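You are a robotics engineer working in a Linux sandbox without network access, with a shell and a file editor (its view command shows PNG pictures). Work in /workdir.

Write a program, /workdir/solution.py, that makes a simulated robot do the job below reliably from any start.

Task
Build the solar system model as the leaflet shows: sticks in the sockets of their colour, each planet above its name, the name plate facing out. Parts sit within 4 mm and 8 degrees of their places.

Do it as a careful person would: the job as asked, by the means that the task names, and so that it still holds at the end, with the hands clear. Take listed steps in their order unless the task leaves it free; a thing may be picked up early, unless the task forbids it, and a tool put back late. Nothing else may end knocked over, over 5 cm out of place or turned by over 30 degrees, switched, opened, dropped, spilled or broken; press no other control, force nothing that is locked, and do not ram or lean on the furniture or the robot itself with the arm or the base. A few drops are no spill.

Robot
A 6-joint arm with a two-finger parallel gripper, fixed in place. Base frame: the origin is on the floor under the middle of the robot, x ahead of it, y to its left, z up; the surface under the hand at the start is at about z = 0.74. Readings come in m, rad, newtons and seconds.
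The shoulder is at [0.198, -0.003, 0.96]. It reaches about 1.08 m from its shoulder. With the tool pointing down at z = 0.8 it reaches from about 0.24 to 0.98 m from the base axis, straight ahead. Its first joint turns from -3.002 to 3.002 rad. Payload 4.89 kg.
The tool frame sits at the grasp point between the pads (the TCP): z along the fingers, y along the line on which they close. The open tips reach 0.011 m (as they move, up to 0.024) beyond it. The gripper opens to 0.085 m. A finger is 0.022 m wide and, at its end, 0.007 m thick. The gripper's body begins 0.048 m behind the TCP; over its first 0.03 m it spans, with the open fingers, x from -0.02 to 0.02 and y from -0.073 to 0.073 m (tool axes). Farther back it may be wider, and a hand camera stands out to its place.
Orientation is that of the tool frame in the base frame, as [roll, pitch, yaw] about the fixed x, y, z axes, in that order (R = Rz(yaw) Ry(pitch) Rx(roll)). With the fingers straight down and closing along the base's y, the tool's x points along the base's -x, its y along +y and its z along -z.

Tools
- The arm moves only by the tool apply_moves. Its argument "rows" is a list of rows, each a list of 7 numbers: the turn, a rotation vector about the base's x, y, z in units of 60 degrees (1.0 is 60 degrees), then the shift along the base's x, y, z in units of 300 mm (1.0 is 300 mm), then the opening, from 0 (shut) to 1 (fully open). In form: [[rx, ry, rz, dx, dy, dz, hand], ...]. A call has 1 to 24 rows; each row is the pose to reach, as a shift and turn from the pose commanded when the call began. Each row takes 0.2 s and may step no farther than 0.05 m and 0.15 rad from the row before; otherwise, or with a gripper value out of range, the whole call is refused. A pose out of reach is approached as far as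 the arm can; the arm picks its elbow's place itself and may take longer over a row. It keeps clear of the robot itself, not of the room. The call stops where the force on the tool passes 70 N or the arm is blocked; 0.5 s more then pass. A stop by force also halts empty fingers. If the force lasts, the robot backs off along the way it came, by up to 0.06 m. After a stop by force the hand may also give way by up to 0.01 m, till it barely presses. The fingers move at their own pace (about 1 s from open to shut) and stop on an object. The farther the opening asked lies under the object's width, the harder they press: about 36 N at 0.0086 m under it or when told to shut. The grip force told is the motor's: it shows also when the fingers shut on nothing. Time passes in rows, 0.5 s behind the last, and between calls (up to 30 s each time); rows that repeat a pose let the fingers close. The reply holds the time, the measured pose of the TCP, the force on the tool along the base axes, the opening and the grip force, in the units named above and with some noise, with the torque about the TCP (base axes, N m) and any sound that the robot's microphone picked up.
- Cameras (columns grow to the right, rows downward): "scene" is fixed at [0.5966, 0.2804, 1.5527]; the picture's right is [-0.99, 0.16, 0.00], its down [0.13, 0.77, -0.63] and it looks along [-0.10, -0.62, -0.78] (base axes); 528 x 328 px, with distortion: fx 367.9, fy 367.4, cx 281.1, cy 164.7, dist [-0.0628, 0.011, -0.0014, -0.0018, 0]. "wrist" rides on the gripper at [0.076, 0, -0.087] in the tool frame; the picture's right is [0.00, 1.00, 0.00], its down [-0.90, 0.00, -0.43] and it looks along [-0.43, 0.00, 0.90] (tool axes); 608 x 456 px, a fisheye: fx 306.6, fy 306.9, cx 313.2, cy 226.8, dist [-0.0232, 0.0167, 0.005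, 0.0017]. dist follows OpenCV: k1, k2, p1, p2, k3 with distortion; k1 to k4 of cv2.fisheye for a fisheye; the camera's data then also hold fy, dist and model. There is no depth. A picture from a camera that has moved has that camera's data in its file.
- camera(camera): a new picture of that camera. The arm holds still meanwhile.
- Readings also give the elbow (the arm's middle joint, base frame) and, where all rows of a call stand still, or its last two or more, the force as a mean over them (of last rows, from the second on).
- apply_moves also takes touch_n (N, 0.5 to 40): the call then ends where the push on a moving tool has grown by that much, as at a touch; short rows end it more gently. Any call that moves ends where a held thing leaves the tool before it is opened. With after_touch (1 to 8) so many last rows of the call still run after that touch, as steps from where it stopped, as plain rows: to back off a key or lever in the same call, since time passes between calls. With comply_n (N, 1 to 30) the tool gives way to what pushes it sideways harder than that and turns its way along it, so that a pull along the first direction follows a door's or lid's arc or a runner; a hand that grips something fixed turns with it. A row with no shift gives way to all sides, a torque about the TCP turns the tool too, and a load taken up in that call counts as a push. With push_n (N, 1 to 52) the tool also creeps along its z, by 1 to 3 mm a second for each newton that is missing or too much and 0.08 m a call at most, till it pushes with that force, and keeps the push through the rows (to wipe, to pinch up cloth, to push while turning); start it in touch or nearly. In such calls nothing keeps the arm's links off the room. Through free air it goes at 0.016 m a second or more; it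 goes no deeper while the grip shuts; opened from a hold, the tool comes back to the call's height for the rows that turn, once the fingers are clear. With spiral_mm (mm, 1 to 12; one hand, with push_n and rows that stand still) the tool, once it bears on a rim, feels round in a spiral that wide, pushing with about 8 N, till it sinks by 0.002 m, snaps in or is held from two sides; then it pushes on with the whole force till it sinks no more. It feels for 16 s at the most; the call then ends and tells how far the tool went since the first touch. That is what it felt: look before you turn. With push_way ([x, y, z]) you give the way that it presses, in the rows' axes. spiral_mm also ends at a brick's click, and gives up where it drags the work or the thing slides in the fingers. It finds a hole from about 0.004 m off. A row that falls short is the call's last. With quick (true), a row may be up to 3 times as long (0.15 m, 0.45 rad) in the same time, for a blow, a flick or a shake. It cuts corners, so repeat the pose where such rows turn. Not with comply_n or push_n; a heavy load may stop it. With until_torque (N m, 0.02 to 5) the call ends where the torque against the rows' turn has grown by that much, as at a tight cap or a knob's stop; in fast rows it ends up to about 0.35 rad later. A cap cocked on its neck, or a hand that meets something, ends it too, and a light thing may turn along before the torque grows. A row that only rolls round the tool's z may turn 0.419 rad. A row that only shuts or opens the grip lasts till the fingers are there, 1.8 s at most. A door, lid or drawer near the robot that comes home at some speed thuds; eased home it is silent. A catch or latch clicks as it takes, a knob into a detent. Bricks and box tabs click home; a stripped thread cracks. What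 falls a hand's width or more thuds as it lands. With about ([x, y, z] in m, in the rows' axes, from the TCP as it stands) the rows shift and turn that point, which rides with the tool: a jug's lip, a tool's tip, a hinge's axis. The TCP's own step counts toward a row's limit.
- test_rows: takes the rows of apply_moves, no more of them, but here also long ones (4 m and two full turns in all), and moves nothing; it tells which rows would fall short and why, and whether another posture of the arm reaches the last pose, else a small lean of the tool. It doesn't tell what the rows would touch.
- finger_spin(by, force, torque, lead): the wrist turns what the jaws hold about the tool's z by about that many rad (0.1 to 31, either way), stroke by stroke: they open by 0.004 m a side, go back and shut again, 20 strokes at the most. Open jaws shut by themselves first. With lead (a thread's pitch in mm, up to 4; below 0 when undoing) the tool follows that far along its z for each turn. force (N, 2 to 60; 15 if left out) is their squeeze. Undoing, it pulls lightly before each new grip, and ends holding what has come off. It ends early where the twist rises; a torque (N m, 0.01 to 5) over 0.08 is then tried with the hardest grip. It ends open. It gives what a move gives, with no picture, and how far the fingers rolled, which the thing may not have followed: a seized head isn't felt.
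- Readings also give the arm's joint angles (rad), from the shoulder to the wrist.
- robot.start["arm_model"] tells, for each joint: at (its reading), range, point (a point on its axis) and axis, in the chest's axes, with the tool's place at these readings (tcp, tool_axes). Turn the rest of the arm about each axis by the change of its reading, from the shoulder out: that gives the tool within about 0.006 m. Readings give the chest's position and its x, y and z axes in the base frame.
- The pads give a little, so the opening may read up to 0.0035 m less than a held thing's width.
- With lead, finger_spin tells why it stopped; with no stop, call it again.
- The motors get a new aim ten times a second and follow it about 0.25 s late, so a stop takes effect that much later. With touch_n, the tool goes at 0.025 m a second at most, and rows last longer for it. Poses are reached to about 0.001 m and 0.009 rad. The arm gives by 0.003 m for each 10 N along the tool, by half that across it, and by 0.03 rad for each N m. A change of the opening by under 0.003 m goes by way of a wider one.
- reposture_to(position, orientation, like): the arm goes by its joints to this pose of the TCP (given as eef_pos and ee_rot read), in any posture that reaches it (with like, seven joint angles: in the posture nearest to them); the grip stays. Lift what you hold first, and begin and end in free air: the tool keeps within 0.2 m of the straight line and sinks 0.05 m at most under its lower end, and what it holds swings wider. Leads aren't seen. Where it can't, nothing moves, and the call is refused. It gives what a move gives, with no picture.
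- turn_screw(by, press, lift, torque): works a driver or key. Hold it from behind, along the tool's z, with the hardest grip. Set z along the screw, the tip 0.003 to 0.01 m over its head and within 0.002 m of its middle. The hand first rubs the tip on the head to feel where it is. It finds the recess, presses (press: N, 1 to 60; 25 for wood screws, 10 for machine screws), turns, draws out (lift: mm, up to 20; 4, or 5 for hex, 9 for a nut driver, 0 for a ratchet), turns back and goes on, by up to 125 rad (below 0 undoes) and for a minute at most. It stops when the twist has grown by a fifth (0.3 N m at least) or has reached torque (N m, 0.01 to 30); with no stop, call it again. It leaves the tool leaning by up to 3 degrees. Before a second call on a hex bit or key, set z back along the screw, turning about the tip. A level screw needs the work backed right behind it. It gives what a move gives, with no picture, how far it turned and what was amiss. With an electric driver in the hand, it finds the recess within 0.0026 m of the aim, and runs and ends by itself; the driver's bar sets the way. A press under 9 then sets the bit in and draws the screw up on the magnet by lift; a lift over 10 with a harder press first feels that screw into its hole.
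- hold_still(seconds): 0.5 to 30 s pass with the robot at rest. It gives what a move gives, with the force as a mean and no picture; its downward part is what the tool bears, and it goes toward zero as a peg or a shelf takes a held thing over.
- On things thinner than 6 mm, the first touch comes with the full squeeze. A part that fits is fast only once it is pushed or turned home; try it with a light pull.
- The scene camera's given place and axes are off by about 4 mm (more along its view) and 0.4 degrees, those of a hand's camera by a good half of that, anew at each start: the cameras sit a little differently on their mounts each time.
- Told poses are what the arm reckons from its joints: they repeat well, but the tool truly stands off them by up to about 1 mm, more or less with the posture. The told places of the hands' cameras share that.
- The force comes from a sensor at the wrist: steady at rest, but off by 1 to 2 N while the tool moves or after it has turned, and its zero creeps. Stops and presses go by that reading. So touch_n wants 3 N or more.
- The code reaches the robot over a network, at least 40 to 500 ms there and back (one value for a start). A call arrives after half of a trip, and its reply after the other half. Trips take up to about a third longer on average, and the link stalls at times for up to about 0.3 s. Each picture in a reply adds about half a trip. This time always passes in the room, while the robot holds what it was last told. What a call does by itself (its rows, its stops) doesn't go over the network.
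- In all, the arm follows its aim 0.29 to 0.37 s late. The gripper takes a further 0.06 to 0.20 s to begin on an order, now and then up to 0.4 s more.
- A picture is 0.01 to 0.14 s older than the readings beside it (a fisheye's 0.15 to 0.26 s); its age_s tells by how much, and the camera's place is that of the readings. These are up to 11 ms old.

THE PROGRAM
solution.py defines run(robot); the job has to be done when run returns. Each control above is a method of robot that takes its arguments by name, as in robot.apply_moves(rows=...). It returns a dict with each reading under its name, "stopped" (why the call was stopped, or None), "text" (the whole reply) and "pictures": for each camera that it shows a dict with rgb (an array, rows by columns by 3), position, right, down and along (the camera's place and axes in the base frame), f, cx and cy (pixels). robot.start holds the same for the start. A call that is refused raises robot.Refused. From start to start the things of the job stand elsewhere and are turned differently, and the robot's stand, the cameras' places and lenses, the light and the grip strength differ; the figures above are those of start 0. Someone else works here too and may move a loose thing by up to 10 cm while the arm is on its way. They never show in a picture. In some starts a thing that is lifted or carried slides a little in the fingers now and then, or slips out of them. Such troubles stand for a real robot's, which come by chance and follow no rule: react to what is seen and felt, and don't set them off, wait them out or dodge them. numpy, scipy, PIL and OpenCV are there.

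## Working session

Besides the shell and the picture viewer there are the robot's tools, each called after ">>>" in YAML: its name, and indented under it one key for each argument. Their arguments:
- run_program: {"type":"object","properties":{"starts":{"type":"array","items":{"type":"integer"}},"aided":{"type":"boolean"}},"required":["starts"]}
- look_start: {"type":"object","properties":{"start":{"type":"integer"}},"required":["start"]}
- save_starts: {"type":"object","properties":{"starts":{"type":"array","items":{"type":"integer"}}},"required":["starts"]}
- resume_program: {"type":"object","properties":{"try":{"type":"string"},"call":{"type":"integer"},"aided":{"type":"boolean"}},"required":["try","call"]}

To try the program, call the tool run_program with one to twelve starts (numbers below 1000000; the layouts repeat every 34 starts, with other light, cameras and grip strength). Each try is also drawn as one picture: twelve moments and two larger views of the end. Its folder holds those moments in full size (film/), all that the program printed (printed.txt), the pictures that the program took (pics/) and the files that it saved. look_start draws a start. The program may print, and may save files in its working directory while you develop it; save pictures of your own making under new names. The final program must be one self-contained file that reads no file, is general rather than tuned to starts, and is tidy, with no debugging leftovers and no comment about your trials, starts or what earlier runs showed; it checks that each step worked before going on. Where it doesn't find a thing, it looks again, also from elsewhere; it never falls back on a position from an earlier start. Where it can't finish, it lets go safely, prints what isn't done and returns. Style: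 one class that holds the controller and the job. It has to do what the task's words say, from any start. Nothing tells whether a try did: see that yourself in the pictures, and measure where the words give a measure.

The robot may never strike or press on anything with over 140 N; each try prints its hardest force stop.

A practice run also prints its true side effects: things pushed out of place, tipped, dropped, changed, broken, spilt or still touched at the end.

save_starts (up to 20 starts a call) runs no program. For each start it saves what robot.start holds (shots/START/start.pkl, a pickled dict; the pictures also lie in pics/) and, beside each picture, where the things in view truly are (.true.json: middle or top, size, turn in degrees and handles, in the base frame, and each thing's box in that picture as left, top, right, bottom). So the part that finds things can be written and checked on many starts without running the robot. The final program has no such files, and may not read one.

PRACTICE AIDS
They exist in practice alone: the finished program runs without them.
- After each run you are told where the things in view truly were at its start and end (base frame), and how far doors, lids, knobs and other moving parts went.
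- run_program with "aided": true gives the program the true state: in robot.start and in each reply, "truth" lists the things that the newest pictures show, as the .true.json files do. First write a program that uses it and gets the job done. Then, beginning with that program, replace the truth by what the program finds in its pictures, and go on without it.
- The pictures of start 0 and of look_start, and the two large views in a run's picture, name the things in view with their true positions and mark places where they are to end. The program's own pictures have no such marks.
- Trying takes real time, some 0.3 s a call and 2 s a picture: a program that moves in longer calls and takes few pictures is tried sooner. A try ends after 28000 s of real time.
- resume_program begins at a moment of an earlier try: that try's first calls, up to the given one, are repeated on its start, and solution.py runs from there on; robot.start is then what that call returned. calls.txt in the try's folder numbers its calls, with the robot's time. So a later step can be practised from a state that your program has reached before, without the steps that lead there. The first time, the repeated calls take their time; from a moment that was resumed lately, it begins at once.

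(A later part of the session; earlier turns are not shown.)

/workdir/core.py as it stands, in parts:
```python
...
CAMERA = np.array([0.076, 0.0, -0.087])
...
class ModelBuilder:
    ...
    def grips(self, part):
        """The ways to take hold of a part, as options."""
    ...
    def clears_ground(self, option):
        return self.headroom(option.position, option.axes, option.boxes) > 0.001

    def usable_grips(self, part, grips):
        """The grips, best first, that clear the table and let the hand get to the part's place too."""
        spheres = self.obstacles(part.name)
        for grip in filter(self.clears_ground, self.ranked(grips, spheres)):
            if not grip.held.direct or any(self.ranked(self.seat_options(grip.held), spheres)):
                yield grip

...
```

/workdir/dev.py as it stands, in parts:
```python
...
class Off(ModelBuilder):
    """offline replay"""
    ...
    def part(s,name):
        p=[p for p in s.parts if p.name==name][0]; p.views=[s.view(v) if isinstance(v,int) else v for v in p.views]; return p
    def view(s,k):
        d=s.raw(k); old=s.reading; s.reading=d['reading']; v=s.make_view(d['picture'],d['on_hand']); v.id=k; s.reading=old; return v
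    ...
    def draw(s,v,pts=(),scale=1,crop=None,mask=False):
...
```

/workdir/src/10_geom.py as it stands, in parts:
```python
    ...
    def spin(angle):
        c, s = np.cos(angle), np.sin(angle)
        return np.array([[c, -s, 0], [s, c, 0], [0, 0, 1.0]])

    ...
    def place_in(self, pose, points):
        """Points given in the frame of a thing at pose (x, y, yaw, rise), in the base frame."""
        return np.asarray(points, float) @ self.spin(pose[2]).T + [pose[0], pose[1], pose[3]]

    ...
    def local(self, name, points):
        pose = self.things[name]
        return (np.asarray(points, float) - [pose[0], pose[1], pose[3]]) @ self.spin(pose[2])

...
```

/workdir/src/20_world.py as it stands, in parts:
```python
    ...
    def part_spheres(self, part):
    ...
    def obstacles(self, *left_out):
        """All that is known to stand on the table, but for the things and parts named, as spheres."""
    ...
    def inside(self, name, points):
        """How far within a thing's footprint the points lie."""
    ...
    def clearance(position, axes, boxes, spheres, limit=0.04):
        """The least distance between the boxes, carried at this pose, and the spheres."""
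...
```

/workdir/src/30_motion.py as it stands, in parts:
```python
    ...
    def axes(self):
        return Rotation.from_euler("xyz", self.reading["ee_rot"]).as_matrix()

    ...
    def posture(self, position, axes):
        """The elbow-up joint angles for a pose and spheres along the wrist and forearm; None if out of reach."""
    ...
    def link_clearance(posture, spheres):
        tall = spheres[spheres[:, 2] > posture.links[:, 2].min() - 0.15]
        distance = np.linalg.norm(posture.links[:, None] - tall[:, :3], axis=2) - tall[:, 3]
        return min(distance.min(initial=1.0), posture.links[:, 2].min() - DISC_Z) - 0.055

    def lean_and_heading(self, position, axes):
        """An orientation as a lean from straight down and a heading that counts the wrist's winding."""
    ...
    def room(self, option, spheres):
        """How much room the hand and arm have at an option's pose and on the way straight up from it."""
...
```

```bash
cd /workdir && cat src/00_head.py src/20_world.py dev.py
```

```text
"""Builds the solar system model in the order of its leaflet.

The hand camera finds the things on the table by colour and measures them by fitting their known
outlines to its pictures. Grips and routes are chosen against a simple model of the table top.
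Every part is measured again in the hand, lowered until it is felt to sit, and looked at afterwards.
Lengths are in metres and angles in radians, unless a line says otherwise.
"""
import heapq
from itertools import islice, product
from types import SimpleNamespace as Bag

import cv2
import numpy as np
from scipy import ndimage
from scipy.spatial.transform import Rotation

UP = np.array([0.0, 0.0, 1.0])
TABLE_Z, BOARD_Z, DISC_Z, RIM_Z, SOCKET_FLOOR_Z, SLOT_Z = 0.740, 0.748, 0.756, 0.778, 0.758, 0.768
OVERVIEW_Z = 1.07
TIME_LIMIT = 5400
FULL_GAP, PAD_HALF = 0.085, 0.011
PITCHES = np.radians(np.arange(-60, 36, 5))
CAMERA = np.array([0.076, 0.0, -0.087])
RIGID = (0.001, 0.001, 0.001)

# Where a part is offered to its place, one spot after another, along and across the pads.
OFFERS = 0.002 * np.array([(0, 0), (1, 0), (-1, 0), (0, 1), (0, -1), (2, 0), (-2, 0),
                           (1, 1), (-1, -1), (1, -1), (-1, 1)])

# Colours as (log red/green, log blue/green), measured from the colour of the table top.
TABLE_TINT = (-0.04, -0.10)
COLOURS = dict(
    table=(0.0, 0.0), wood=(0.24, -0.26), navy=(-0.01, 0.39), paper=(0.06, 0.01), cloth=(-0.45, 0.30),
    red=(0.98, -0.06), yellow=(0.22, -1.35), green=(-0.52, -0.55), blue=(-0.34, 0.68), white=(0.07, 0.01),
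    grey=(0.075, 0.02), cream=(0.13, -0.18), ocean=(-0.55, 0.57), rust=(0.99, -0.23), brown=(0.43, -0.39),
    gold=(0.21, -0.80), teal=(-0.64, 0.04), purple=(0.26, 0.82), orange=(0.58, -1.08), ivory=(0.12, -0.08),
    land=(-0.58, -0.40), sand=(0.20, -0.18), hole=(0.30, -0.39))
VIVID = 0.9
SECOND_SHADE = dict(white="ivory", ocean="land", brown="sand")

# The base, in its own frame: name -> (orbit radius, bearing in degrees, colour of socket and stick).
SOCKETS = dict(
    Mercury=(0.054, 247.5, "red"), Mars=(0.080, 292.5, "red"), Venus=(0.062, 22.5, "yellow"),
    Earth=(0.070, 157.5, "yellow"), Jupiter=(0.090, 67.5, "green"), Saturn=(0.099, 202.5, "green"),
    Uranus=(0.108, 337.5, "blue"), Neptune=(0.117, 112.5, "blue"), Sun=(0.0, 0.0, "white"))
DISC_RADIUS, SLOT_Y = 0.135, -0.116

# The parts. Sticks: colour -> (radius, length). Balls: name -> (colour, radius, depth of the hole).
STICKS = dict(red=(0.004, 0.05), yellow=(0.004, 0.07), green=(0.004, 0.09), blue=(0.004, 0.11), white=(0.006, 0.13))
BALLS = dict(
    Mercury=("grey", 0.011, 0.012), Mars=("rust", 0.0125, 0.012), Venus=("cream", 0.014, 0.012),
    Earth=("ocean", 0.015, 0.012), Jupiter=("brown", 0.024, 0.012), Saturn=("gold", 0.019, 0.012),
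    Uranus=("teal", 0.0175, 0.012), Neptune=("purple", 0.017, 0.012), Sun=("orange", 0.028, 0.017))
BANDED = ("Venus", "Jupiter", "Saturn", "Uranus", "Neptune")
DULL = ("Mercury", "Venus", "Jupiter")
STICK_BEVEL, FLAT_RADIUS, COLLAR_RADIUS, COLLAR_DROP = 0.0006, 0.0062, 0.0227, 0.0045
RING_OUTER, RING_INNER, RING_THICKNESS = 0.0297, 0.0197, 0.005
PLATE = np.array([0.070, 0.005, 0.034])

# The other things on the table, each in its own frame.
SIZES = dict(table=(1.2, 0.8), rack=(0.20, 0.22), tray=(0.24, 0.30), bin=(0.215, 0.272))
CUPS = [("green", -0.075, 0.025), ("yellow", -0.025, 0.025), ("blue", 0.025, 0.025), ("red", 0.075, 0.025),
        ("yellow", -0.075, -0.03), ("blue", -0.025, -0.03), ("red", 0.025, -0.03), ("green", 0.075, -0.03),
        ("white", 0.0, 0.08)]
PEGS = [(x, y) for x in (-0.08, 0.0, 0.08) for y in (-0.055, 0.0245, 0.11)]
CUP_Z, PEG_Z, HOLDER_Y, HOLDER_Z, PEDESTAL_Y, BIN_Z = 0.766, 0.768, -0.085, 0.760, -0.113, 0.83
LEAFLET_WIDTH, LEAFLET_HEIGHT, LEAFLET_LEAN = 0.42, 0.30, 0.524


def run(robot):
    ModelBuilder(robot).build()


class ModelBuilder:
    """The controller and the job."""

    def __init__(self, robot):
        self.robot = robot
        self.reading = robot.start
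        self.opening = min(robot.start["finger_gap"], FULL_GAP)
        self.arm = self.arm_lengths(robot.start)
        self.mount = np.zeros(6)
        self.tint = np.array(TABLE_TINT, np.float32)
        self.shapes = {name: self.thing_spheres(name) for name in ("table", "base", "rack", "tray", "leaflet", "bin")}
        self.things = {}
        self.parts = []
        self.held = None

    # ------------------------------------------------------------------ what is in the way

    @staticmethod
    def finger_reach(gap):
        """How far the finger tips reach beyond the TCP at this gap."""
        return np.sqrt(0.0575 ** 2 - (gap / 2 - 0.0057) ** 2) - 0.033

    def hand_boxes(self, gap):
        """The hand as rounded boxes in the tool frame: rows of (low corner, high corner, rounding)."""
        y, z = gap / 2, self.finger_reach(gap)
        finger = np.array([
            [-0.011, y, z - 0.012, 0.011, y + 0.0075, z, 0],
            [-0.011, y, z - 0.038, 0.011, y + 0.015, z - 0.012, 0],
            [-0.0195, y, z - 0.058, 0.0195, y + 0.033, z - 0.038, 0],
            [-0.0195, 0, z - 0.075, 0.0195, min(y + 0.05, 0.075), z - 0.058, 0]])
        other = finger[:, [0, 4, 2, 3, 1, 5, 6]] * [1, -1, 1, 1, -1, 1, 1]
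        body = [[-0.02, -0.074, -0.097, 0.02, 0.074, z - 0.075, 0],
                [-0.055, -0.022, -0.11, 0.04, 0.022, -0.072, 0],
                [0.04, -0.01, -0.118, 0.08, 0.01, -0.092, 0],
                [0.074, -0.008, -0.105, 0.093, 0.008, -0.086, 0.009],
                [0, 0, -0.26, 0, 0, -0.11, 0.043]]
        return np.vstack([finger, other, body])

    @staticmethod
    def chain(a, b, radius, spacing=None):
        a, b = np.asarray(a, float), np.asarray(b, float)
        count = int(np.linalg.norm(b - a) / (spacing or radius)) + 2
        return np.column_stack([np.linspace(a, b, count), np.full(count, radius)])

    def loop(self, corners, radius, spacing=None):
        return np.vstack([self.chain(a, b, radius, spacing) for a, b in zip(corners, np.roll(corners, -1, 0))])

    def hoop(self, centre, axis, radius, thickness, count):
        spots = self.arc(np.asarray(centre, float), axis, radius, count)[:, :3]
        return np.column_stack([spots, np.full(count, thickness)])

    def thing_spheres(self, name):
        """A thing on the table as spheres (x, y, z, radius) in its own frame."""
        if name == "base":
            spheres = [self.hoop([0, 0, DISC_Z - 0.008], UP, DISC_RADIUS - 0.007, 0.008, 130),
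                       self.loop(self.corners(0.074, 0.009, SLOT_Z - 0.004, SLOT_Y), 0.004)]
            for socket in SOCKETS:
                radius = 0.009 if socket == "Sun" else 0.006
                spheres += [self.hoop(self.socket_spot(socket, RIM_Z - down), UP, radius, 0.0033, 10)
                            for down in (0.003, 0.009, 0.016)]
        elif name == "rack":
            spheres = [self.loop(self.corners(0.192, 0.212, BOARD_Z - 0.004), 0.004),
                       self.loop(self.corners(0.076, 0.009, HOLDER_Z - 0.004, HOLDER_Y), 0.004)]
            spheres += [self.hoop([x, y, CUP_Z - down], UP, STICKS[colour][0] + 0.002, 0.0033, 10)
                        for colour, x, y in CUPS for down in (0.003, 0.01)]
        elif name == "tray":
            spheres = [self.loop(self.corners(0.232, 0.292, BOARD_Z - 0.004), 0.004),
                       self.hoop([0, PEDESTAL_Y, BOARD_Z + 0.004], UP, 0.019, 0.004, 30),
                       self.hoop([0, PEDESTAL_Y, BOARD_Z + 0.009], UP, 0.013, 0.005, 16)]
            spheres += [self.chain([x, y, BOARD_Z], [x, y, PEG_Z - 0.003], 0.0038) for x, y in PEGS]
        elif name == "bin":
            width, depth = SIZES["bin"]
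            spheres = [self.loop(self.corners(width - 0.008, depth - 0.008, z), 0.007, 0.009)
                       for z in np.arange(BIN_Z - 0.004, TABLE_Z, -0.014)]
            spheres += [self.chain([x, -0.09, BIN_Z - 0.01], [x, 0.09, BIN_Z - 0.01], 0.035) for x in (-0.06, 0, 0.06)]
        elif name == "leaflet":
            across = np.linspace(-0.5, 0.5, 44) * (LEAFLET_WIDTH - 0.006)
            sheet = self.leaflet_spots(across, np.linspace(0, LEAFLET_HEIGHT, 32)[:, None]) + [0, 0.007, -0.003]
            spheres = [np.column_stack([sheet, np.full(len(sheet), 0.009)])]
        else:
            spheres = [np.empty((0, 4))]
        return np.vstack(spheres)

    def part_spheres(self, part):
        centre, (along, _, axis) = part.centre, part.axes.T
        if part.kind == "stick":
            half = axis * (part.half - part.radius / 2)
            return self.chain(centre - half, centre + half, part.radius * 1.08)
        if part.kind == "ring":
            return self.hoop(centre, axis, RING_OUTER - 0.003, 0.0035, 48)
        if part.kind == "plate":
            rim = self.corners(PLATE[0] - 0.004, PLATE[2] - 0.004, 0)[:, :2] @ [along, axis]
            return self.loop(centre + rim, 0.003)
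        return np.array([[*centre, COLLAR_RADIUS if part.name == "Saturn" else part.radius]])

    def obstacles(self, *left_out):
        """All that is known to stand on the table, but for the things and parts named, as spheres."""
        spheres = [np.empty((0, 4))]
        for name, pose in self.things.items():
            if name not in left_out:
                own = self.shapes[name]
                spheres.append(np.column_stack([self.place_in(pose, own[:, :3]), own[:, 3]]))
        for part in self.parts:
            if part.centre is not None and part.name not in left_out and not self.is_held(part):
                spheres.append(self.part_spheres(part))
        return np.vstack(spheres)

    def inside(self, name, points):
        """How far within a thing's footprint the points lie."""
        spots = self.local(name, points)[..., :2]
        if name == "base":
            return DISC_RADIUS - np.linalg.norm(spots, axis=-1)
        if name == "leaflet":
            return ([LEAFLET_WIDTH / 2, 0.095] - np.abs(spots - [0, 0.095])).min(-1)
        return (np.array(SIZES[name]) / 2 - np.abs(spots)).min(-1)

    def ground(self, points):
        """The height of the surface under the points."""
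        height = np.full(np.shape(points)[:-1], TABLE_Z)
        for name, z in (("leaflet", TABLE_Z + 0.003), ("rack", BOARD_Z), ("tray", BOARD_Z), ("base", DISC_Z)):
            if name in self.things:
                height = np.where(self.inside(name, points) > 0, z, height)
        return height

    @staticmethod
    def clearance(position, axes, boxes, spheres, limit=0.04):
        """The least distance between the boxes, carried at this pose, and the spheres."""
        spots = (spheres[:, :3] - position) @ axes
        pad = boxes[:, 6:] + limit
        near = ((spots + spheres[:, 3:] > (boxes[:, :3] - pad).min(0))
                & (spots - spheres[:, 3:] < (boxes[:, 3:6] + pad).max(0))).all(1)
        if not near.any():
            return limit
        spots = spots[near, None]
        out = np.maximum(boxes[:, :3] - spots, spots - boxes[:, 3:6])
        distance = np.linalg.norm(np.maximum(out, 0), axis=2) + np.minimum(out.max(2), 0)
        return min(limit, (distance - boxes[:, 6] - spheres[near, 3:]).min())

    def headroom(self, position, axes, boxes):
        """The least height of the boxes, carried at this pose, over the surfaces under them."""
        picks = np.array([[a, b, c] for a in (0, 3) for b in (1, 4) for c in (2, 5)])
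        spots = position + boxes[:, picks] @ axes.T
        return (spots[..., 2] - boxes[:, 6:] - self.ground(spots)).min()

import sys,os,time,pickle; sys.path.insert(0,'/workdir')
import numpy as np
from core import *
np.set_printoptions(precision=4,suppress=True,linewidth=200)
def fmt(w):
    if isinstance(w,(float,np.floating)): return f'{w:.4f}'
    return str(w)
def light(parts,held):
    new={id(p):Bag(**{**vars(p),'views':[getattr(v,'id',v) for v in getattr(p,'views',[])]}) for p in parts}
    return dict(parts=list(new.values()),held=held and Bag(**{**vars(held),'part':new.get(id(held.part),held.part)}))
class DevB(ModelBuilder):
    def __init__(s,robot):
        s.nv=0; s.t0=time.time(); os.makedirs('views',exist_ok=True); s.logf=open('log.txt','w'); super().__init__(robot)
    def note(s,*w): print(f"[{s.reading['clock']:.0f}s v{s.nv-1}]",*map(fmt,w),file=s.logf,flush=True)
    def make_view(s,picture,on_hand):
        v=super().make_view(picture,on_hand); v.id=s.nv
        rd={k:x for k,x in s.reading.items() if k not in('pictures',)}
        pickle.dump(dict(picture=picture,on_hand=on_hand,reading=rd,mount=s.mount,tint=s.tint,things=s.things,**light(s.parts,s.held)),open(f'views/{s.nv}.pkl','wb')); s.nv+=1
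        return v
    def follow(s,poses,rest=0,**o):
        ok=super().follow(poses,rest,**o)
        known=('clock','eef_pos','ee_rot','wrist_force','moment','finger_gap','gripper_force','joint angles','elbow','joints allow','chest','mean force')
        ex=[l[:150] for l in s.reading['text'].split('\n') if not l.startswith(known) and 'as much as was asked' not in l]
        if ex: s.note('   reply',ex)
        return ok
    def reachable(s,poses):
        ok=super().reachable(poses)
        if not ok: s.note('   unreachable',poses[-1][0])
        return ok
class Off(ModelBuilder):
    """offline replay"""
    def __init__(s,run,k=None):
        s.run=run; st=pickle.load(open('/workdir/shots/0/start.pkl','rb')); super().__init__(Bag(start=st)); s.quiet=False
        if k is not None: s.state(k)
    def note(s,*w):
        if not s.quiet: print(*map(fmt,w))
    def raw(s,k): return pickle.load(open(f'/workdir/runs/{s.run}/views/{k}.pkl','rb'))
    def state(s,k):
        d=s.raw(k); s.mount,s.tint,s.things,s.parts,s.held,s.reading=d['mount'],d['tint'],d['things'],d['parts'],d['held'],d['reading']
    def part(s,name):
        p=[p for p in s.parts if p.name==name][0]; p.views=[s.view(v) if isinstance(v,int) else v for v in p.views]; return p
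    def view(s,k):
        d=s.raw(k); old=s.reading; s.reading=d['reading']; v=s.make_view(d['picture'],d['on_hand']); v.id=k; s.reading=old; return v
    def count(s): return len(os.listdir(f'/workdir/runs/{s.run}/views'))
    def draw(s,v,pts=(),scale=1,crop=None,mask=False):
        im=v.lens['rgb'][...,::-1].copy()
        if mask: im[v.free<0.5]=im[v.free<0.5]//2+np.array([90,0,0],'uint8')
        im=cv2.resize(im,None,fx=scale,fy=scale,interpolation=cv2.INTER_CUBIC)
        for P in pts:
            if P.shape[1]>6: P=P[P[:,6]>0]
            for u in s.project(v,P[:,:3]): cv2.circle(im,tuple(np.clip(np.round((u+.5)*scale-.5),-99,9999).astype(int)),1 if scale>1.4 else 0,(255,0,255),-1)
        if crop is not None:
            c,w=crop; u=(s.project(v,np.array(c))+.5)*scale; im=cv2.getRectSubPix(im,(w,w),tuple(map(float,u)))
        return im
def truth_lines(t):
    return [f"{x['name']} {np.array(x['centre'])} tilt {x.get('tilt')} yaw {x.get('yaw')} z {x.get('foot_top_z')}" for x in t]
class Abort(BaseException): pass
class DevT(DevB):
    """also logs the truth nearest to the part in work"""
    cur=None; only=None; cap=1500; partcap=300; stop=True; tp=None
    def go(s,**k):
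        vars(s).update(k)
        try: s.build()
        except Abort as e: print('ABORT',e); s.note('ABORT',e)
    drops={}; armed=None
    def travel(s,*a,**k):
        if s.held and s.drops.get(s.held.part.name): s.armed=s.held.part.name
        try: return super().travel(*a,**k)
        finally: s.armed=None
    def follow(s,poses,*a,**k):
        if time.time()-s.t0>s.cap: raise Abort('cap')
        if s.tp and time.time()-s.tp>s.partcap: raise Abort('part cap')
        if s.armed:
            f=s.drops[s.armed].pop(0); s.armed=None
            if f is not None:
                far=np.array([np.linalg.norm((p[0]-poses[-1][0])[:2]) for p in poses]); n=max(1,int(np.argmax(far<=f))-1)
                head,tail=poses[:max(0,n-8)],poses[max(0,n-8):n+3]
                if head: super().follow(head)
                rows=s.rows(tail,head[-1] if head else (s.position,s.axes))
                for r in rows[min(n,8)-1:]: r[6]=min(1,(s.held.width+0.008)/FULL_GAP)
                s.reading=s.robot.apply_moves(rows=rows+[rows[-1]]*3); s.set_opening(0); s.note('DROP',s.held.part.name,s.position); return False
        return super().follow(poses,*a,**k)
    def install(s,part):
        if s.only is not None and not any(o==part.name or o==part.kind or (o==part.seat and part.kind!='ring') for o in s.only): return
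        s.cur=part; s.tp=time.time(); s.note('=== install',part.name); super().install(part); s.note('=== end',part.name,part.done,'real',round(time.time()-s.t0)); s.tp=None
        if s.stop and not part.done: raise Abort('failed '+part.name)
    def look(s,camera='wrist'):
        r=s.robot.camera(camera=camera); v=s.make_view(r['pictures'][camera],camera=='wrist'); t=r.get('truth')
        if t and s.cur is not None and s.cur.centre is not None:
            c=s.position+s.axes@s.held.centre if s.held else s.cur.centre
            k=min(t,key=lambda x:np.linalg.norm(np.array(x['centre'])-c))
            if np.linalg.norm(np.array(k['centre'])-c)<0.02 and str(k)!=getattr(s,'lastt',0): s.note('      truth',truth_lines([k])[0]); s.lastt=str(k)
        return v
import re
NAMES=dict(grey='Mercury',red='Mars',cream='Venus',blue='Earth',brown='Jupiter',yellow='Saturn',teal='Uranus')
def surveyed(run):
    """offline state right after the survey, with the overview"""
    o=Off(run); L=open(f'/workdir/runs/{run}/log.txt').read()
    m=re.search(r'v(\d+)\] calibrate \[(.*?)\] (\S+) \[(.*?)\]',L); o.state(int(m.group(1))); vals=np.array(m.group(2).split(),float)
    o.things['base'],o.mount=vals[:4],vals[4:]; o.tint=np.array(m.group(4).split(),'f4')
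    k=int(re.search(r'v(\d+)\] find rack',L).group(1)); views=[o.view(j) for j in range(k-4,k+1)]
    for n in ('rack','tray'): o.things[n]=o.fit_thing(n,views,o.things[n],0.004).values
    o.parts=o.list_parts(); return o,views
def sets():
    import glob
    out=[]
    for f in sorted(glob.glob('/workdir/runs/013_*/log.txt')):
        for m in re.finditer(r'SET (\w+) (\d+) (\d+) (\w+)',open(f).read()):
            out.append((f.split('/')[-2],m.group(1),int(m.group(2)),int(m.group(3)),None if m.group(4)=='None' else int(m.group(4))))
    return out
def allsets():
    return sets()+[('010_start0',n,a,b+1,0) for n,a,b in (('Mars',124,128),('Mercury',132,136),('Earth',140,144),('Saturn',234,238),('Jupiter',352,356),('Neptune',370,374),('Uranus',492,495),('Sun',849,853))]+[('011_start0','Saturn',53,58,0)]
```

```bash
cd /workdir && sed -n 212,232p src/70_hand.py; cat src/65_study.py; cat pl.sh sm.sh; ./pl.sh 026_start181 "Saturn" 1 60
```

```text
        self.note("  joint", joint.centre - part.centre, joint.share, here.share, here.contrast)
        agreed = self.is_seen(alone) and np.linalg.norm(alone.centre - joint.centre) < 0.0012
        seen = self.is_seen(here) or self.is_glimpsed(here) and joint.share > 0.6
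        return joint if agreed or seen and here.share > alone.share - 0.2 else None

    def reach_down(self, position, axes, to_ground):
        """Lowers the open hand to a grip; for a thin part, until it feels the ground. Tells whether it got there."""
        self.slide(np.append(position[:2], self.position[2]), axes)
        if self.slide(position + 0.004 * to_ground * UP, axes, step=0.005, touch_n=6) and to_ground:
            if not self.slide(position - 0.003 * UP, axes, step=0.0007, touch_n=3):
                self.note("  ground", self.position - position, self.reading["wrist_force"])
                self.slide(self.position + 0.0004 * UP, axes)
        self.note("  at grip", self.position - position, self.reading["wrist_force"])
        return self.position[2] < position[2] + 0.002

    def pick(self, part):
        """Takes hold of a part and lifts it clear. Tells whether it is in the hand."""
        rise = 0.034 + (part.radius if part.kind == "ball" else 0.018)
        grip = self.go_over(self.usable_grips(part, self.grips(part)), rise)
        if grip is None:
            return False

    @staticmethod
    def is_seen(fitted):
        return fitted.share > 0.35 and fitted.contrast > 0.05 and fitted.share + fitted.contrast > 0.7

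    def is_glimpsed(self, fitted):
        """Whether a fit at least hints at the part, as it may in the hand's shadow."""
        return self.is_seen(fitted) or fitted.share > 0.25 and fitted.contrast > 0.12

    def look_at(self, part, headings, pitch, slant):
        """A close picture of a part, which lies at this slant from the fingers' direction; None if there is no room."""
        others, options = self.obstacles(part.name), []
        boxes = self.hand_boxes(FULL_GAP)
        for rank, distance in enumerate((0.165, 0.19, 0.22, 0.26, 0.31)):
            for heading in headings:
                for cost, tilt in ((0, pitch), (1.5, pitch - 0.25), (2, pitch + 0.2)):
                    axes = self.downward(heading, tilt)
                    eye = part.centre - distance * axes @ [-np.sin(slant), 0, np.cos(slant)]
                    spot = eye - axes @ CAMERA
                    if self.headroom(spot, axes, boxes) > 0.018 and self.in_sight(eye, part.centre[None], others)[0]:
                        options.append(Bag(position=spot, axes=axes, gap=FULL_GAP, boxes=boxes, cost=cost + 0.4 * rank))
        return self.go_over(self.ranked(options, self.obstacles(), 0.012, 0.02), 0) and self.look()

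    def fit_resting(self, part, views):
        """Fits a ball at the height where it would rest, unless the views clearly show it at another."""
        resting = self.altered(part, centre=self.resting_centre(part, part.centre, (part.radius + part.half) / 2))
        fitted = self.fit_part(resting, views, (0.005, 0.005, 0.001))
        if fitted.share > 0.75 or len(views) == 1:
            return fitted
        free = self.fit_part(part, views, (0.005, 0.005, 0.005))
        return free if free.share > fitted.share + 0.15 else fitted

    def refit(self, part, views):
        """Brings a ball's pose up to date from the views. Gives the fit, and whether the ball's top is known."""
        fitted = self.fit_resting(part, views)
        for _ in range(3 if part.name == "Saturn" else 1):
            axis, sure = self.ball_axis(fitted, views)
            fitted.axes = self.settled(part, axis)
            fitted = self.fit_resting(fitted, views)
        self.note("  refit", part.name, len(views), fitted.centre, fitted.axes[:, 2], sure, fitted.share, fitted.contrast)
        if self.is_glimpsed(fitted):
            part.centre, part.axes = fitted.centre, fitted.axes
        return fitted, sure

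    def settled(self, part, axis):
        """The axes of a ball that is left with its top this way: it drops on its flat foot if that is nearly down."""
        return self.swing(UP, UP if axis[2] > part.half / part.radius else axis)

    def carve(self, part, views):
        """A copy of the part, posed along the space that all the views show in its colour."""
        step, size = 0.0025, max(part.half, part.radius)
        heights = TABLE_Z + np.arange(0.001, 0.03 + 2 * size, step)
        points = np.array([self.plane(part.centre, int(size / step) + 10, step, z) for z in heights])
        total, weights = 0.4 * np.log(0.1), 0.4
        for view in views:
            pixels = self.project(view, points.reshape(len(points), -1, 3))
            weight = self.sample(self.unexplained(view, part).free, pixels)
            like = self.sample(self.likeness(view, part.colour), pixels)
            total, weights = total + weight * np.log(0.05 + like), weights + weight
        solid = np.exp(total / weights).reshape(points.shape[:3]) * (points[..., 2] > self.ground(points))
        inside = solid >= 0.5 * solid.max()
        lumps = ndimage.label(ndimage.binary_dilation(inside, iterations=3))[0][inside]
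        spots = points[inside][lumps == np.bincount(lumps).argmax()]
        thin, _, long = np.linalg.eigh((spots - spots.mean(0)).T @ (spots - spots.mean(0)))[1].T
        axes = dict(stick=(thin, np.cross(long, thin), long), ring=(long, np.cross(thin, long), thin))
        axes = np.column_stack(axes.get(part.kind, (long, thin, np.cross(long, thin))))
        return self.altered(part, centre=np.percentile(spots @ axes, [3, 97], axis=0).mean(0) @ axes.T, axes=axes)

    def footed(self, part):
        """A steep stick, slid along itself until its foot is on the ground; any other part as it is."""
        axis = part.axes[:, 2] * np.sign(part.axes[2, 2])
        if part.kind != "stick" or axis[2] < 0.8:
            return part
        foot = part.centre - part.half * axis
        return self.altered(part, centre=part.centre - axis * (foot[2] - self.ground(foot) - 0.001) / axis[2])

    def study_ball(self, part, views):
        """Adds pictures from the sides until it is plain where the ball's hole is. Tells whether the ball is seen."""
        fitted = self.refit(part, views)[0]
        if not self.is_glimpsed(fitted) and self.find_part(part, views, part.centre, 0.12):
            fitted = self.refit(part, views)[0]
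        if self.is_glimpsed(fitted):
            toward = part.axes[:, 2] * (-1 if part.name in BANDED and part.axes[2, 2] > 0 else 1)
            for view in self.side_views(part, toward):
                views.append(view)
                fitted, sure = self.refit(part, views)
                if sure and self.is_seen(fitted) and fitted.share > 0.6 or not self.is_glimpsed(fitted):
                    break
        return self.is_seen(fitted)

    def study_shape(self, part, views):
        """Adds pictures from all sides and fits a stick, the ring or the plate to them. Tells whether it is seen."""
        views += self.side_views(part, part.axes[:, 1] + 0.5 * part.axes[:, 0])
        from_above = self.fit_part(part, views[:1], (0.005, 0.005, 0.001), (0.01, 0.01, 0.1), 0.008)
        guesses = [part, from_above, self.carve(part, views)]
        fits = [self.fit_part(self.footed(guess), views, (0.004,) * 3, (0.1,) * 3, reach)
                for guess, reach in zip(guesses, (0.003, 0.003, 0.007))]
        self.note("  shape", part.name, len(views), *[f"{f.centre} {f.axes[:, 2]} {f.share:.2f} {f.contrast:.2f} |" for f in fits])
        fitted = max(fits, key=lambda fit: fit.share + fit.contrast)
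        fitted = self.fit_part(fitted, views, (0.002,) * 3, (0.05,) * 3, 0.002)
        if self.is_seen(fitted):
            part.centre = fitted.centre
            part.axes = self.plate_axes(fitted, views) if part.kind == "plate" else fitted.axes
        return self.is_seen(fitted)

    def side_views(self, part, toward):
        """Pictures of a part from four sides, where there is room; the first looks this way unless that is steep."""
        first = np.arctan2(toward[1], toward[0]) if np.hypot(*toward[:2]) > 0.5 else self.heading
        for side in (0, 90, 180, 270):
            if view := self.look_at(part, first + np.radians([side, side - 20, side + 20]), 0.35, 0.65):
                yield view

    def study(self, part):
        """Looks at a part from above and from the sides to tell exactly how it lies. Tells whether it is there."""
        expected, ball = part.centre, part.kind == "ball"
        close = self.look_at(part, np.radians(np.arange(0, 360, 30)), 0, 0.3 if ball else 0.5)
        views = [close or self.view_from_above(expected)]
        if (self.study_ball if ball else self.study_shape)(part, views):
            part.views = views
            return True
        part.not_at = part.not_at[-4:] + [expected, part.centre]
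        return False
#!/bin/bash
# log of one part: pl.sh RUN NAME [nth] [lines]
awk -v N="$2" -v K="${3:-1}" 'index($0,"=== install " N){n++} n==K{print} n==K&&index($0,"=== end"){exit}' runs/$1/log.txt | grep -v "\] find \|unreachable\|candidate\|marks\|  base \|  over " | sed 's/array//; s/np.float64//; s/  */ /g' | cut -c1-175 | head -${4:-60}
#!/bin/bash
# one-line summaries: time per part and unusual events
for r in "$@"; do python3 - $r <<'P'
import re,sys
L=open(f'/workdir/runs/{sys.argv[1]}/log.txt').read().split('\n'); out=[]; cur=None
for l in L:
    m=re.match(r'\[(\d+)s v(-?\d+)\] (.*)',l)
    if not m: continue
    t,w=int(m.group(1)),m.group(3)
    if w.startswith('=== install'): cur=dict(t=t,n=w[12:],g=0,sd=0,touch=0,ev=[],chk=0)
    elif cur is not None:
        if w.startswith('grip'): cur['g']+=1
        elif w.startswith('set down'): cur['sd']+=1
        elif w.startswith('  touch'): cur['touch']+=1
        elif w.startswith('check'): cur['chk']+=1
        elif w.startswith('find rack'): cur['ev'].append('look')
        elif w.split()[0] in('lost','DROP','nudge','clear','ABORT'): cur['ev'].append(w.split()[0])
        elif w.startswith('   reply') and 'touch' not in w and 'push' not in w.lower() and 'click' not in w: cur['ev'].append('R:'+w[11:50])
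        elif w.startswith('=== end'):
            ok='True' in w
            if not ok or cur['g']!=1 or cur['touch']!=1 or cur['ev'] or cur['chk']!=1: out.append(f"  {cur['n']}@{cur['t']} {t-cur['t']}s {'ok' if ok else 'FAIL'} grips{cur['g']} down{cur['sd']} touch{cur['touch']} chk{cur['chk']} {' '.join(cur['ev'])}")
            cur=None
print(sys.argv[1],t,'s'); print('\n'.join(out))
P
done
[482s v67] === install Saturn
[490s v68] refit Saturn 1 [ 0.5475 -0.7054 0.7584] [-0.5579 0.6927 -0.4572] True 0.8056 0.5929
[494s v69] refit Saturn 2 [ 0.5473 -0.7054 0.7582] [-0.5766 0.676 -0.4589] True 0.9014 0.5552
[498s v70] refit Saturn 1 [ 0.5473 -0.7056 0.7585] [-0.5424 0.6687 -0.5085] True 0.8205 0.5426
[501s v71] refit Saturn 2 [ 0.5473 -0.7056 0.7582] [-0.5767 0.676 -0.4588] True 0.8493 0.5192
[540s v80] refit Saturn 1 [ 0.5474 -0.7056 0.7585] [-0.5575 0.689 -0.4632] True 0.7632 0.5405
[543s v81] refit Saturn 2 [ 0.547 -0.7056 0.7579] [-0.58 0.6738 -0.4578] True 0.7945 0.5245
[547s v82] refit Saturn 1 [ 0.5472 -0.7054 0.7586] [-0.57 0.6764 -0.4664] True 0.8684 0.5482
[550s v83] refit Saturn 2 [ 0.5472 -0.7054 0.7585] [-0.5767 0.6759 -0.4588] True 0.8630 0.5242
[588s v92] refit Saturn 1 [ 0.5476 -0.7055 0.7584] [-0.57 0.6764 -0.4664] True 0.8421 0.5678
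[591s v93] refit Saturn 2 [ 0.5472 -0.7057 0.7579] [-0.5424 0.6687 -0.5085] True 0.8873 0.5338
[595s v94] refit Saturn 1 [ 0.5471 -0.7055 0.7585] [-0.5424 0.6687 -0.5085] True 0.8718 0.5611
[599s v95] refit Saturn 2 [ 0.5469 -0.7054 0.758 ] [-0.5424 0.6687 -0.5085] True 0.8194 0.5530
[637s v104] refit Saturn 1 [ 0.5473 -0.7056 0.7583] [-0.57 0.6764 -0.4664] True 0.7632 0.5544
[640s v105] refit Saturn 2 [ 0.5471 -0.7056 0.7579] [-0.5601 0.6665 -0.4921] True 0.8219 0.5197
[644s v106] refit Saturn 1 [ 0.5474 -0.7057 0.7586] [-0.5735 0.6785 -0.459 ] True 0.8205 0.5397
[648s v107] refit Saturn 2 [ 0.5467 -0.7058 0.7576] [-0.5843 0.6687 -0.4598] True 0.7945 0.4961
[686s v116] refit Saturn 1 [ 0.5471 -0.7055 0.7584] [-0.57 0.6764 -0.4664] True 0.7949 0.5731
[689s v117] refit Saturn 2 [ 0.5468 -0.7055 0.7577] [-0.57 0.6764 -0.4664] True 0.7838 0.5240
[689s v117] === end Saturn False real 982
```

```bash
cd /workdir && cat > t40.py <<'E'
from dev import *
import cv2
o=Off('026_start181',71)
p=o.part('Saturn')
print(p.centre,p.axes[:,2],{k:v for k,v in o.things.items()})
for q in o.parts:
    if q.centre is not None and np.linalg.norm(q.centre-p.centre)<0.15: print(q.name,q.centre,q.done)
G=o.grips(p); print(len(G))
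sph=o.obstacles(p.name)
from collections import Counter
C=Counter()
for g in G:
    po=o.posture(g.position,g.axes)
    if po is None: C['posture']+=1; continue
    if o.inside('table',g.position+g.axes@CAMERA)<-0.18: C['cam']+=1; continue
    if o.link_clearance(po,sph)<=0: C['link']+=1; continue
    r=o.room(g,sph)
    if r<=0.001: C['room']+=1; continue
    if not o.clears_ground(g): C['ground']+=1; continue
    C['ok']+=1
print(C)
U=list(o.usable_grips(p,G)); print(len(U))
for g in U[:10]: print(g.position,o.lean_and_heading(g.position,g.axes),g.cost,g.room,g.held.direct,g.held.upward)
cv2.imwrite('v/a.png',np.hstack([o.draw(o.view(68),scale=1),o.draw(o.view(69),scale=1)]))
E
python3 t40.py
```

```text
[ 0.5473 -0.7056  0.7585] [-0.5424  0.6687 -0.5085] {'base': array([ 0.5564, -0.3933,  3.9482, -0.0002]), 'table': array([ 0.6712, -0.5294,  3.9254, -0.0003]), 'rack': array([ 0.7476, -0.2172,  3.9357, -0.0003]), 'tray': array([ 0.321 , -0.5963,  3.9255, -0.0001]), 'leaflet': array([ 0.693 , -0.524 ,  3.9335,  0.0002]), 'bin': array([ 0.436 , -0.9302,  3.9292, -0.0001])}
Saturn [ 0.5473 -0.7056  0.7585] False
240
Counter({'room': 138, 'posture': 96, 'link': 6})
0
```

View /workdir/v/a.png

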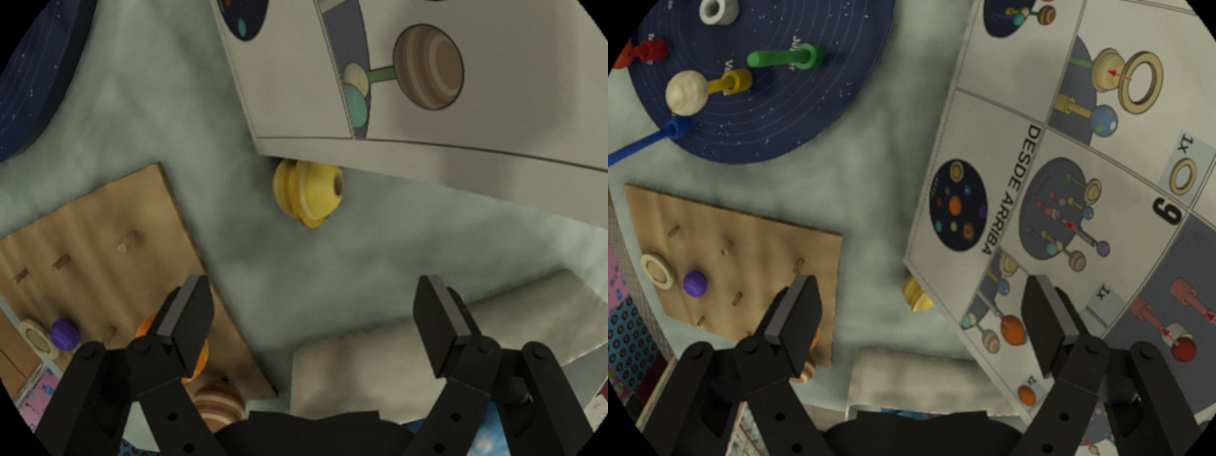

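```bash
cd /workdir && cat >> t40.py <<'E'
print('leaflet frame',o.local('leaflet',p.centre),(p.axes[:,2]@o.spin(o.things['leaflet'][2])))
print('bin frame',o.local('bin',p.centre)); print('tray',o.local('tray',p.centre))
S={n:np.column_stack([o.place_in(pose,o.shapes[n][:,:3]),o.shapes[n][:,3]]) for n,pose in o.things.items() if n!='table'}
for q in o.parts:
    if q is not p and q.centre is not None: S[q.name]=o.part_spheres(q)
seen=set()
for g in G:
    if g.gap>g.held.width+0.007: continue
    po=o.posture(g.position,g.axes)
    l,h=o.lean_and_heading(g.position,g.axes)
    pitch=np.degrees(np.arcsin(np.clip(g.axes[2,0],-1,1)))
    key=(round(np.degrees(h)),round(pitch))
    if key in seen: continue
    seen.add(key)
    R={n:min(o.clearance(g.position+r*UP,g.axes,g.boxes,s) for r in (0,0.015,0.035,0.06,0.09,0.12)) for n,s in S.items()}
    R0={n:o.clearance(g.position,g.axes,g.boxes,s) for n,s in S.items()}
    print(key,g.axes[:,2].round(2),'post' if po else 'NOPOST',po and round(o.link_clearance(po,sph),3),{n:(round(v,3),round(R0[n],3)) for n,v in R.items() if v<0.004},round(g.cost,1))
E
python3 t40.py | tail -50; cat src/10_geom.py | sed -n 1,107p
```

```text
[ 0.5473 -0.7056  0.7585] [-0.5424  0.6687 -0.5085] {'base': array([ 0.5564, -0.3933,  3.9482, -0.0002]), 'table': array([ 0.6712, -0.5294,  3.9254, -0.0003]), 'rack': array([ 0.7476, -0.2172,  3.9357, -0.0003]), 'tray': array([ 0.321 , -0.5963,  3.9255, -0.0001]), 'leaflet': array([ 0.693 , -0.524 ,  3.9335,  0.0002]), 'bin': array([ 0.436 , -0.9302,  3.9292, -0.0001])}
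Saturn [ 0.5473 -0.7056  0.7585] False
240
Counter({'room': 138, 'posture': 96, 'link': 6})
0
leaflet frame [0.2316 0.0239 0.7583] [-0.0949 -0.8558 -0.5085]
bin frame [-0.2377 -0.0796  0.7586]
tray [-0.0831  0.2372  0.7586]
(-231, 60) [ 0.55 -0.67 -0.5 ] NOPOST None {'tray': (np.float64(0.003), np.float64(0.003)), 'leaflet': (np.float64(-0.016), np.float64(-0.016))} 13.2
(-231, 55) [ 0.52 -0.64 -0.57] post -0.014 {'leaflet': (np.float64(-0.016), np.float64(-0.016))} 13.3
(-231, 50) [ 0.48 -0.59 -0.64] post 0.011 {'leaflet': (np.float64(-0.016), np.float64(-0.016))} 13.3
(-231, 45) [ 0.45 -0.55 -0.71] post 0.013 {'leaflet': (np.float64(-0.016), np.float64(-0.016))} 13.1
(-231, 40) [ 0.4  -0.5  -0.77] post 0.012 {'leaflet': (np.float64(-0.016), np.float64(-0.016))} 9.9
(-231, 35) [ 0.36 -0.45 -0.82] post 0.018 {'leaflet': (np.float64(-0.015), np.float64(-0.015))} 10.0
(-231, 30) [ 0.31 -0.39 -0.87] post 0.031 {'leaflet': (np.float64(-0.015), np.float64(-0.015))} 10.2
(-231, 25) [ 0.27 -0.33 -0.91] post 0.048 {'leaflet': (np.float64(-0.015), np.float64(-0.015))} 10.4
(-231, 20) [ 0.22 -0.27 -0.94] post 0.067 {'leaflet': (np.float64(-0.015), np.float64(-0.015))} 10.7
(-231, 15) [ 0.16 -0.2  -0.97] post 0.088 {'leaflet': (np.float64(-0.017), np.float64(-0.017))} 11.0
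(-231, 10) [ 0.11 -0.13 -0.98] post 0.087 {'leaflet': (np.float64(-0.019), np.float64(-0.019))} 11.3
(-231, 5) [ 0.05 -0.07 -1.  ] post 0.071 {'leaflet': (np.float64(-0.019), np.float64(-0.019))} 11.4
(-231, 0) [ 0.  0. -1.] post 0.054 {'leaflet': (np.float64(-0.019), np.float64(-0.019))} 11.6
(-231, -5) [-0.05  0.07 -1.  ] post 0.036 {'leaflet': (np.float64(-0.019), np.float64(-0.019))} 11.9
(-231, -10) [-0.11  0.13 -0.98] post 0.018 {'leaflet': (np.float64(-0.019), np.float64(-0.019))} 12.3
(-231, -15) [-0.16  0.2  -0.97] NOPOST None {'leaflet': (np.float64(-0.022), np.float64(-0.022))} 12.4
(-231, -20) [-0.22  0.27 -0.94] NOPOST None {'leaflet': (np.float64(-0.028), np.float64(-0.028))} 12.5
(-231, -25) [-0.27  0.33 -0.91] NOPOST None {'leaflet': (np.float64(-0.027), np.float64(-0.025))} 12.5
(-231, -30) [-0.31  0.39 -0.87] NOPOST None {'leaflet': (np.float64(-0.026), np.float64(-0.02))} 12.6
(-231, -35) [-0.36  0.45 -0.82] NOPOST None {'leaflet': (np.float64(-0.027), np.float64(-0.015))} 13.0
(-51, 60) [-0.55  0.67 -0.5 ] NOPOST None {'leaflet': (np.float64(-0.025), np.float64(-0.01))} 13.7
(-51, 55) [-0.52  0.64 -0.57] NOPOST None {'leaflet': (np.float64(-0.027), np.float64(-0.01))} 13.3
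(-51, 50) [-0.48  0.59 -0.64] NOPOST None {'leaflet': (np.float64(-0.025), np.float64(-0.01))} 12.8
(-51, 45) [-0.45  0.55 -0.71] NOPOST None {'leaflet': (np.float64(-0.027), np.float64(-0.011))} 12.4
(-51, 40) [-0.4   0.5  -0.77] NOPOST None {'leaflet': (np.float64(-0.026), np.float64(-0.012))} 11.9
(-51, 35) [-0.36  0.45 -0.82] NOPOST None {'leaflet': (np.float64(-0.027), np.float64(-0.015))} 11.5
(-51, 30) [-0.31  0.39 -0.87] NOPOST None {'leaflet': (np.float64(-0.026), np.float64(-0.02))} 11.1
(-51, 25) [-0.27  0.33 -0.91] NOPOST None {'leaflet': (np.float64(-0.027), np.float64(-0.025))} 12.5
(-51, 20) [-0.22  0.27 -0.94] NOPOST None {'leaflet': (np.float64(-0.028), np.float64(-0.028))} 12.5
(-51, 15) [-0.16  0.2  -0.97] NOPOST None {'leaflet': (np.float64(-0.022), np.float64(-0.022))} 12.4
(-51, 10) [-0.11  0.13 -0.98] post 0.018 {'leaflet': (np.float64(-0.019), np.float64(-0.019))} 12.3
(-51, 5) [-0.05  0.07 -1.  ] post 0.036 {'leaflet': (np.float64(-0.019), np.float64(-0.019))} 11.9
(-51, 0) [ 0.  0. -1.] post 0.054 {'leaflet': (np.float64(-0.019), np.float64(-0.019))} 11.6
(-51, -5) [ 0.05 -0.07 -1.  ] post 0.071 {'leaflet': (np.float64(-0.019), np.float64(-0.019))} 11.4
(-51, -10) [ 0.11 -0.13 -0.98] post 0.087 {'leaflet': (np.float64(-0.019), np.float64(-0.019))} 11.3
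(-51, -15) [ 0.16 -0.2  -0.97] post 0.088 {'leaflet': (np.float64(-0.017), np.float64(-0.017))} 11.0
(-51, -20) [ 0.22 -0.27 -0.94] post 0.067 {'leaflet': (np.float64(-0.015), np.float64(-0.015))} 10.7
(-51, -25) [ 0.27 -0.33 -0.91] post 0.048 {'leaflet': (np.float64(-0.015), np.float64(-0.015))} 10.4
(-51, -30) [ 0.31 -0.39 -0.87] post 0.031 {'leaflet': (np.float64(-0.015), np.float64(-0.015))} 10.2
(-51, -35) [ 0.36 -0.45 -0.82] post 0.018 {'leaflet': (np.float64(-0.015), np.float64(-0.015))} 10.0
    # ------------------------------------------------------------------ geometry

    @staticmethod
    def altered(bag, **changes):
        return Bag(**{**vars(bag), **changes})

    @staticmethod
    def unit(v):
        v = np.asarray(v, float)
        return v / (np.linalg.norm(v, axis=-1, keepdims=True) + 1e-12)

    @staticmethod
    def wrap(angle):
        return (angle + np.pi) % (2 * np.pi) - np.pi

    @staticmethod
    def spin(angle):
        c, s = np.cos(angle), np.sin(angle)
        return np.array([[c, -s, 0], [s, c, 0], [0, 0, 1.0]])

    @staticmethod
    def turn(vector):
        return cv2.Rodrigues(np.asarray(vector, float))[0]

    @staticmethod
    def turn_vector(matrix):
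        return Rotation.from_matrix(matrix).as_rotvec()

    def swing(self, a, b):
        """The least rotation that takes direction a to direction b."""
        axis = np.cross(a, b)
        if np.linalg.norm(axis) < 1e-9:
            axis = np.cross(a, [0.6, 0.8, 0.0]) * 1e-3 * (np.dot(a, b) < 0)
        return self.turn(self.unit(axis) * np.arccos(np.clip(np.dot(a, b), -1, 1)))

    def downward(self, heading, pitch=0.0):
        """Tool axes with the camera facing the heading and the fingers raised that way by pitch."""
        c, s = np.cos(pitch), np.sin(pitch)
        return self.spin(heading) @ np.array([[-c, 0, s], [0, 1, 0], [-s, 0, -c]])

    def place_in(self, pose, points):
        """Points given in the frame of a thing at pose (x, y, yaw, rise), in the base frame."""
        return np.asarray(points, float) @ self.spin(pose[2]).T + [pose[0], pose[1], pose[3]]

    @staticmethod
    def apart(pose, other):
        """How far two poses of a thing differ, about its rim."""
        return np.linalg.norm((pose - other)[:3] * [1, 1, 0.1])

    def local(self, name, points):
        pose = self.things[name]
        return (np.asarray(points, float) - [pose[0], pose[1], pose[3]]) @ self.spin(pose[2])

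    @staticmethod
    def socket_spot(name, z):
        radius, bearing, _ = SOCKETS[name]
        return np.array([radius * np.cos(np.radians(bearing)), radius * np.sin(np.radians(bearing)), z])

    @staticmethod
    def corners(width, depth, z, y=0.0):
        return np.array([[a * width / 2, y + b * depth / 2, z] for a, b in ((-1, -1), (1, -1), (1, 1), (-1, 1))])

    @staticmethod
    def leaflet_spots(across, up):
        across, up = np.broadcast_arrays(across, up)
        spots = [across, up * np.sin(LEAFLET_LEAN), TABLE_Z + 0.004 + up * np.cos(LEAFLET_LEAN)]
        return np.stack(spots, -1).reshape(-1, 3)

    # Outlines are rows of (point, tangent, weight) and run counter-clockwise as the camera sees them.

    def arc(self, centre, axis, radius, count, toward=None, half=np.pi):
        u = np.asarray((0.31, 0.9, 0.3) if toward is None else toward, float)
        u = self.unit(u - axis * (u @ axis))
        v = axis[[1, 2, 0]] * u[[2, 0, 1]] - axis[[2, 0, 1]] * u[[1, 2, 0]]
        a = half * ((2 * np.arange(count)[:, None] + 1) / count - 1)
        return np.hstack([centre + radius * (np.cos(a) * u + np.sin(a) * v), np.cos(a) * v - np.sin(a) * u,
                          np.ones((count, 1))])

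    def line(self, a, b, count):
        t = np.linspace(0.08, 0.92, count)[:, None]
        return np.hstack([a + t * (b - a), np.tile(np.append(self.unit(b - a), 1.0), (count, 1))])

    def polygon(self, corners, count):
        return np.vstack([self.line(a, b, count) for a, b in zip(corners, np.roll(corners, -1, 0))])

    def ball_outline(self, centre, radius, eye, count=48):
        ratio = radius / np.linalg.norm(eye - centre)
        axis = self.unit(eye - centre)
        return self.arc(centre + axis * radius * ratio, axis, radius * np.sqrt(1 - ratio ** 2), count)

    def rod_outline(self, foot, top, radius, eye, count=12, ends=(True, True)):
        axis = self.unit(top - foot)
        front = self.unit(eye - foot - axis * ((eye - foot) @ axis))
        side = np.cross(axis, front) * radius
        pieces = [self.line(foot + side, top + side, count), self.line(top - side, foot - side, count)]
        for end, out, wanted in ((foot, -axis, ends[0]), (top, axis, ends[1])):
            if wanted:
                sign = 1.0 if (eye - end) @ out > 0 else -1.0
                pieces.append(self.arc(end, sign * out, radius, 8, -sign * front, 1.1))
        return np.vstack(pieces)


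    def box_outline(self, centre, axes, size, sides):
        """The outline of a box whose faces on these sides (signs along its axes) are turned to the camera."""
        signs = np.array([(1, 1, -1), (1, -1, -1), (1, -1, 1), (-1, -1, 1), (-1, 1, 1), (-1, 1, -1)])
        corners = signs * sides * size / 2
        return self.polygon(centre + corners[::-int(np.prod(sides))] @ axes.T, 10)
```

```bash
cd /workdir && ls runs/026_start181; ls runs/026_start181/film | head -20; ls shots/11/pics
```

```text
calls.txt
film
film.png
log.txt
pics
printed.txt
solution.py
views
00_0s.png
01_46s.png
02_94s.png
03_151s.png
04_213s.png
05_340s.png
06_474s.png
07_689s.png
08_808s.png
09_996s.png
10_1168s.png
11_1418s.png
000_scene.json
000_scene.png
000_scene.true.json
000_wrist.json
000_wrist.png
000_wrist.true.json
```

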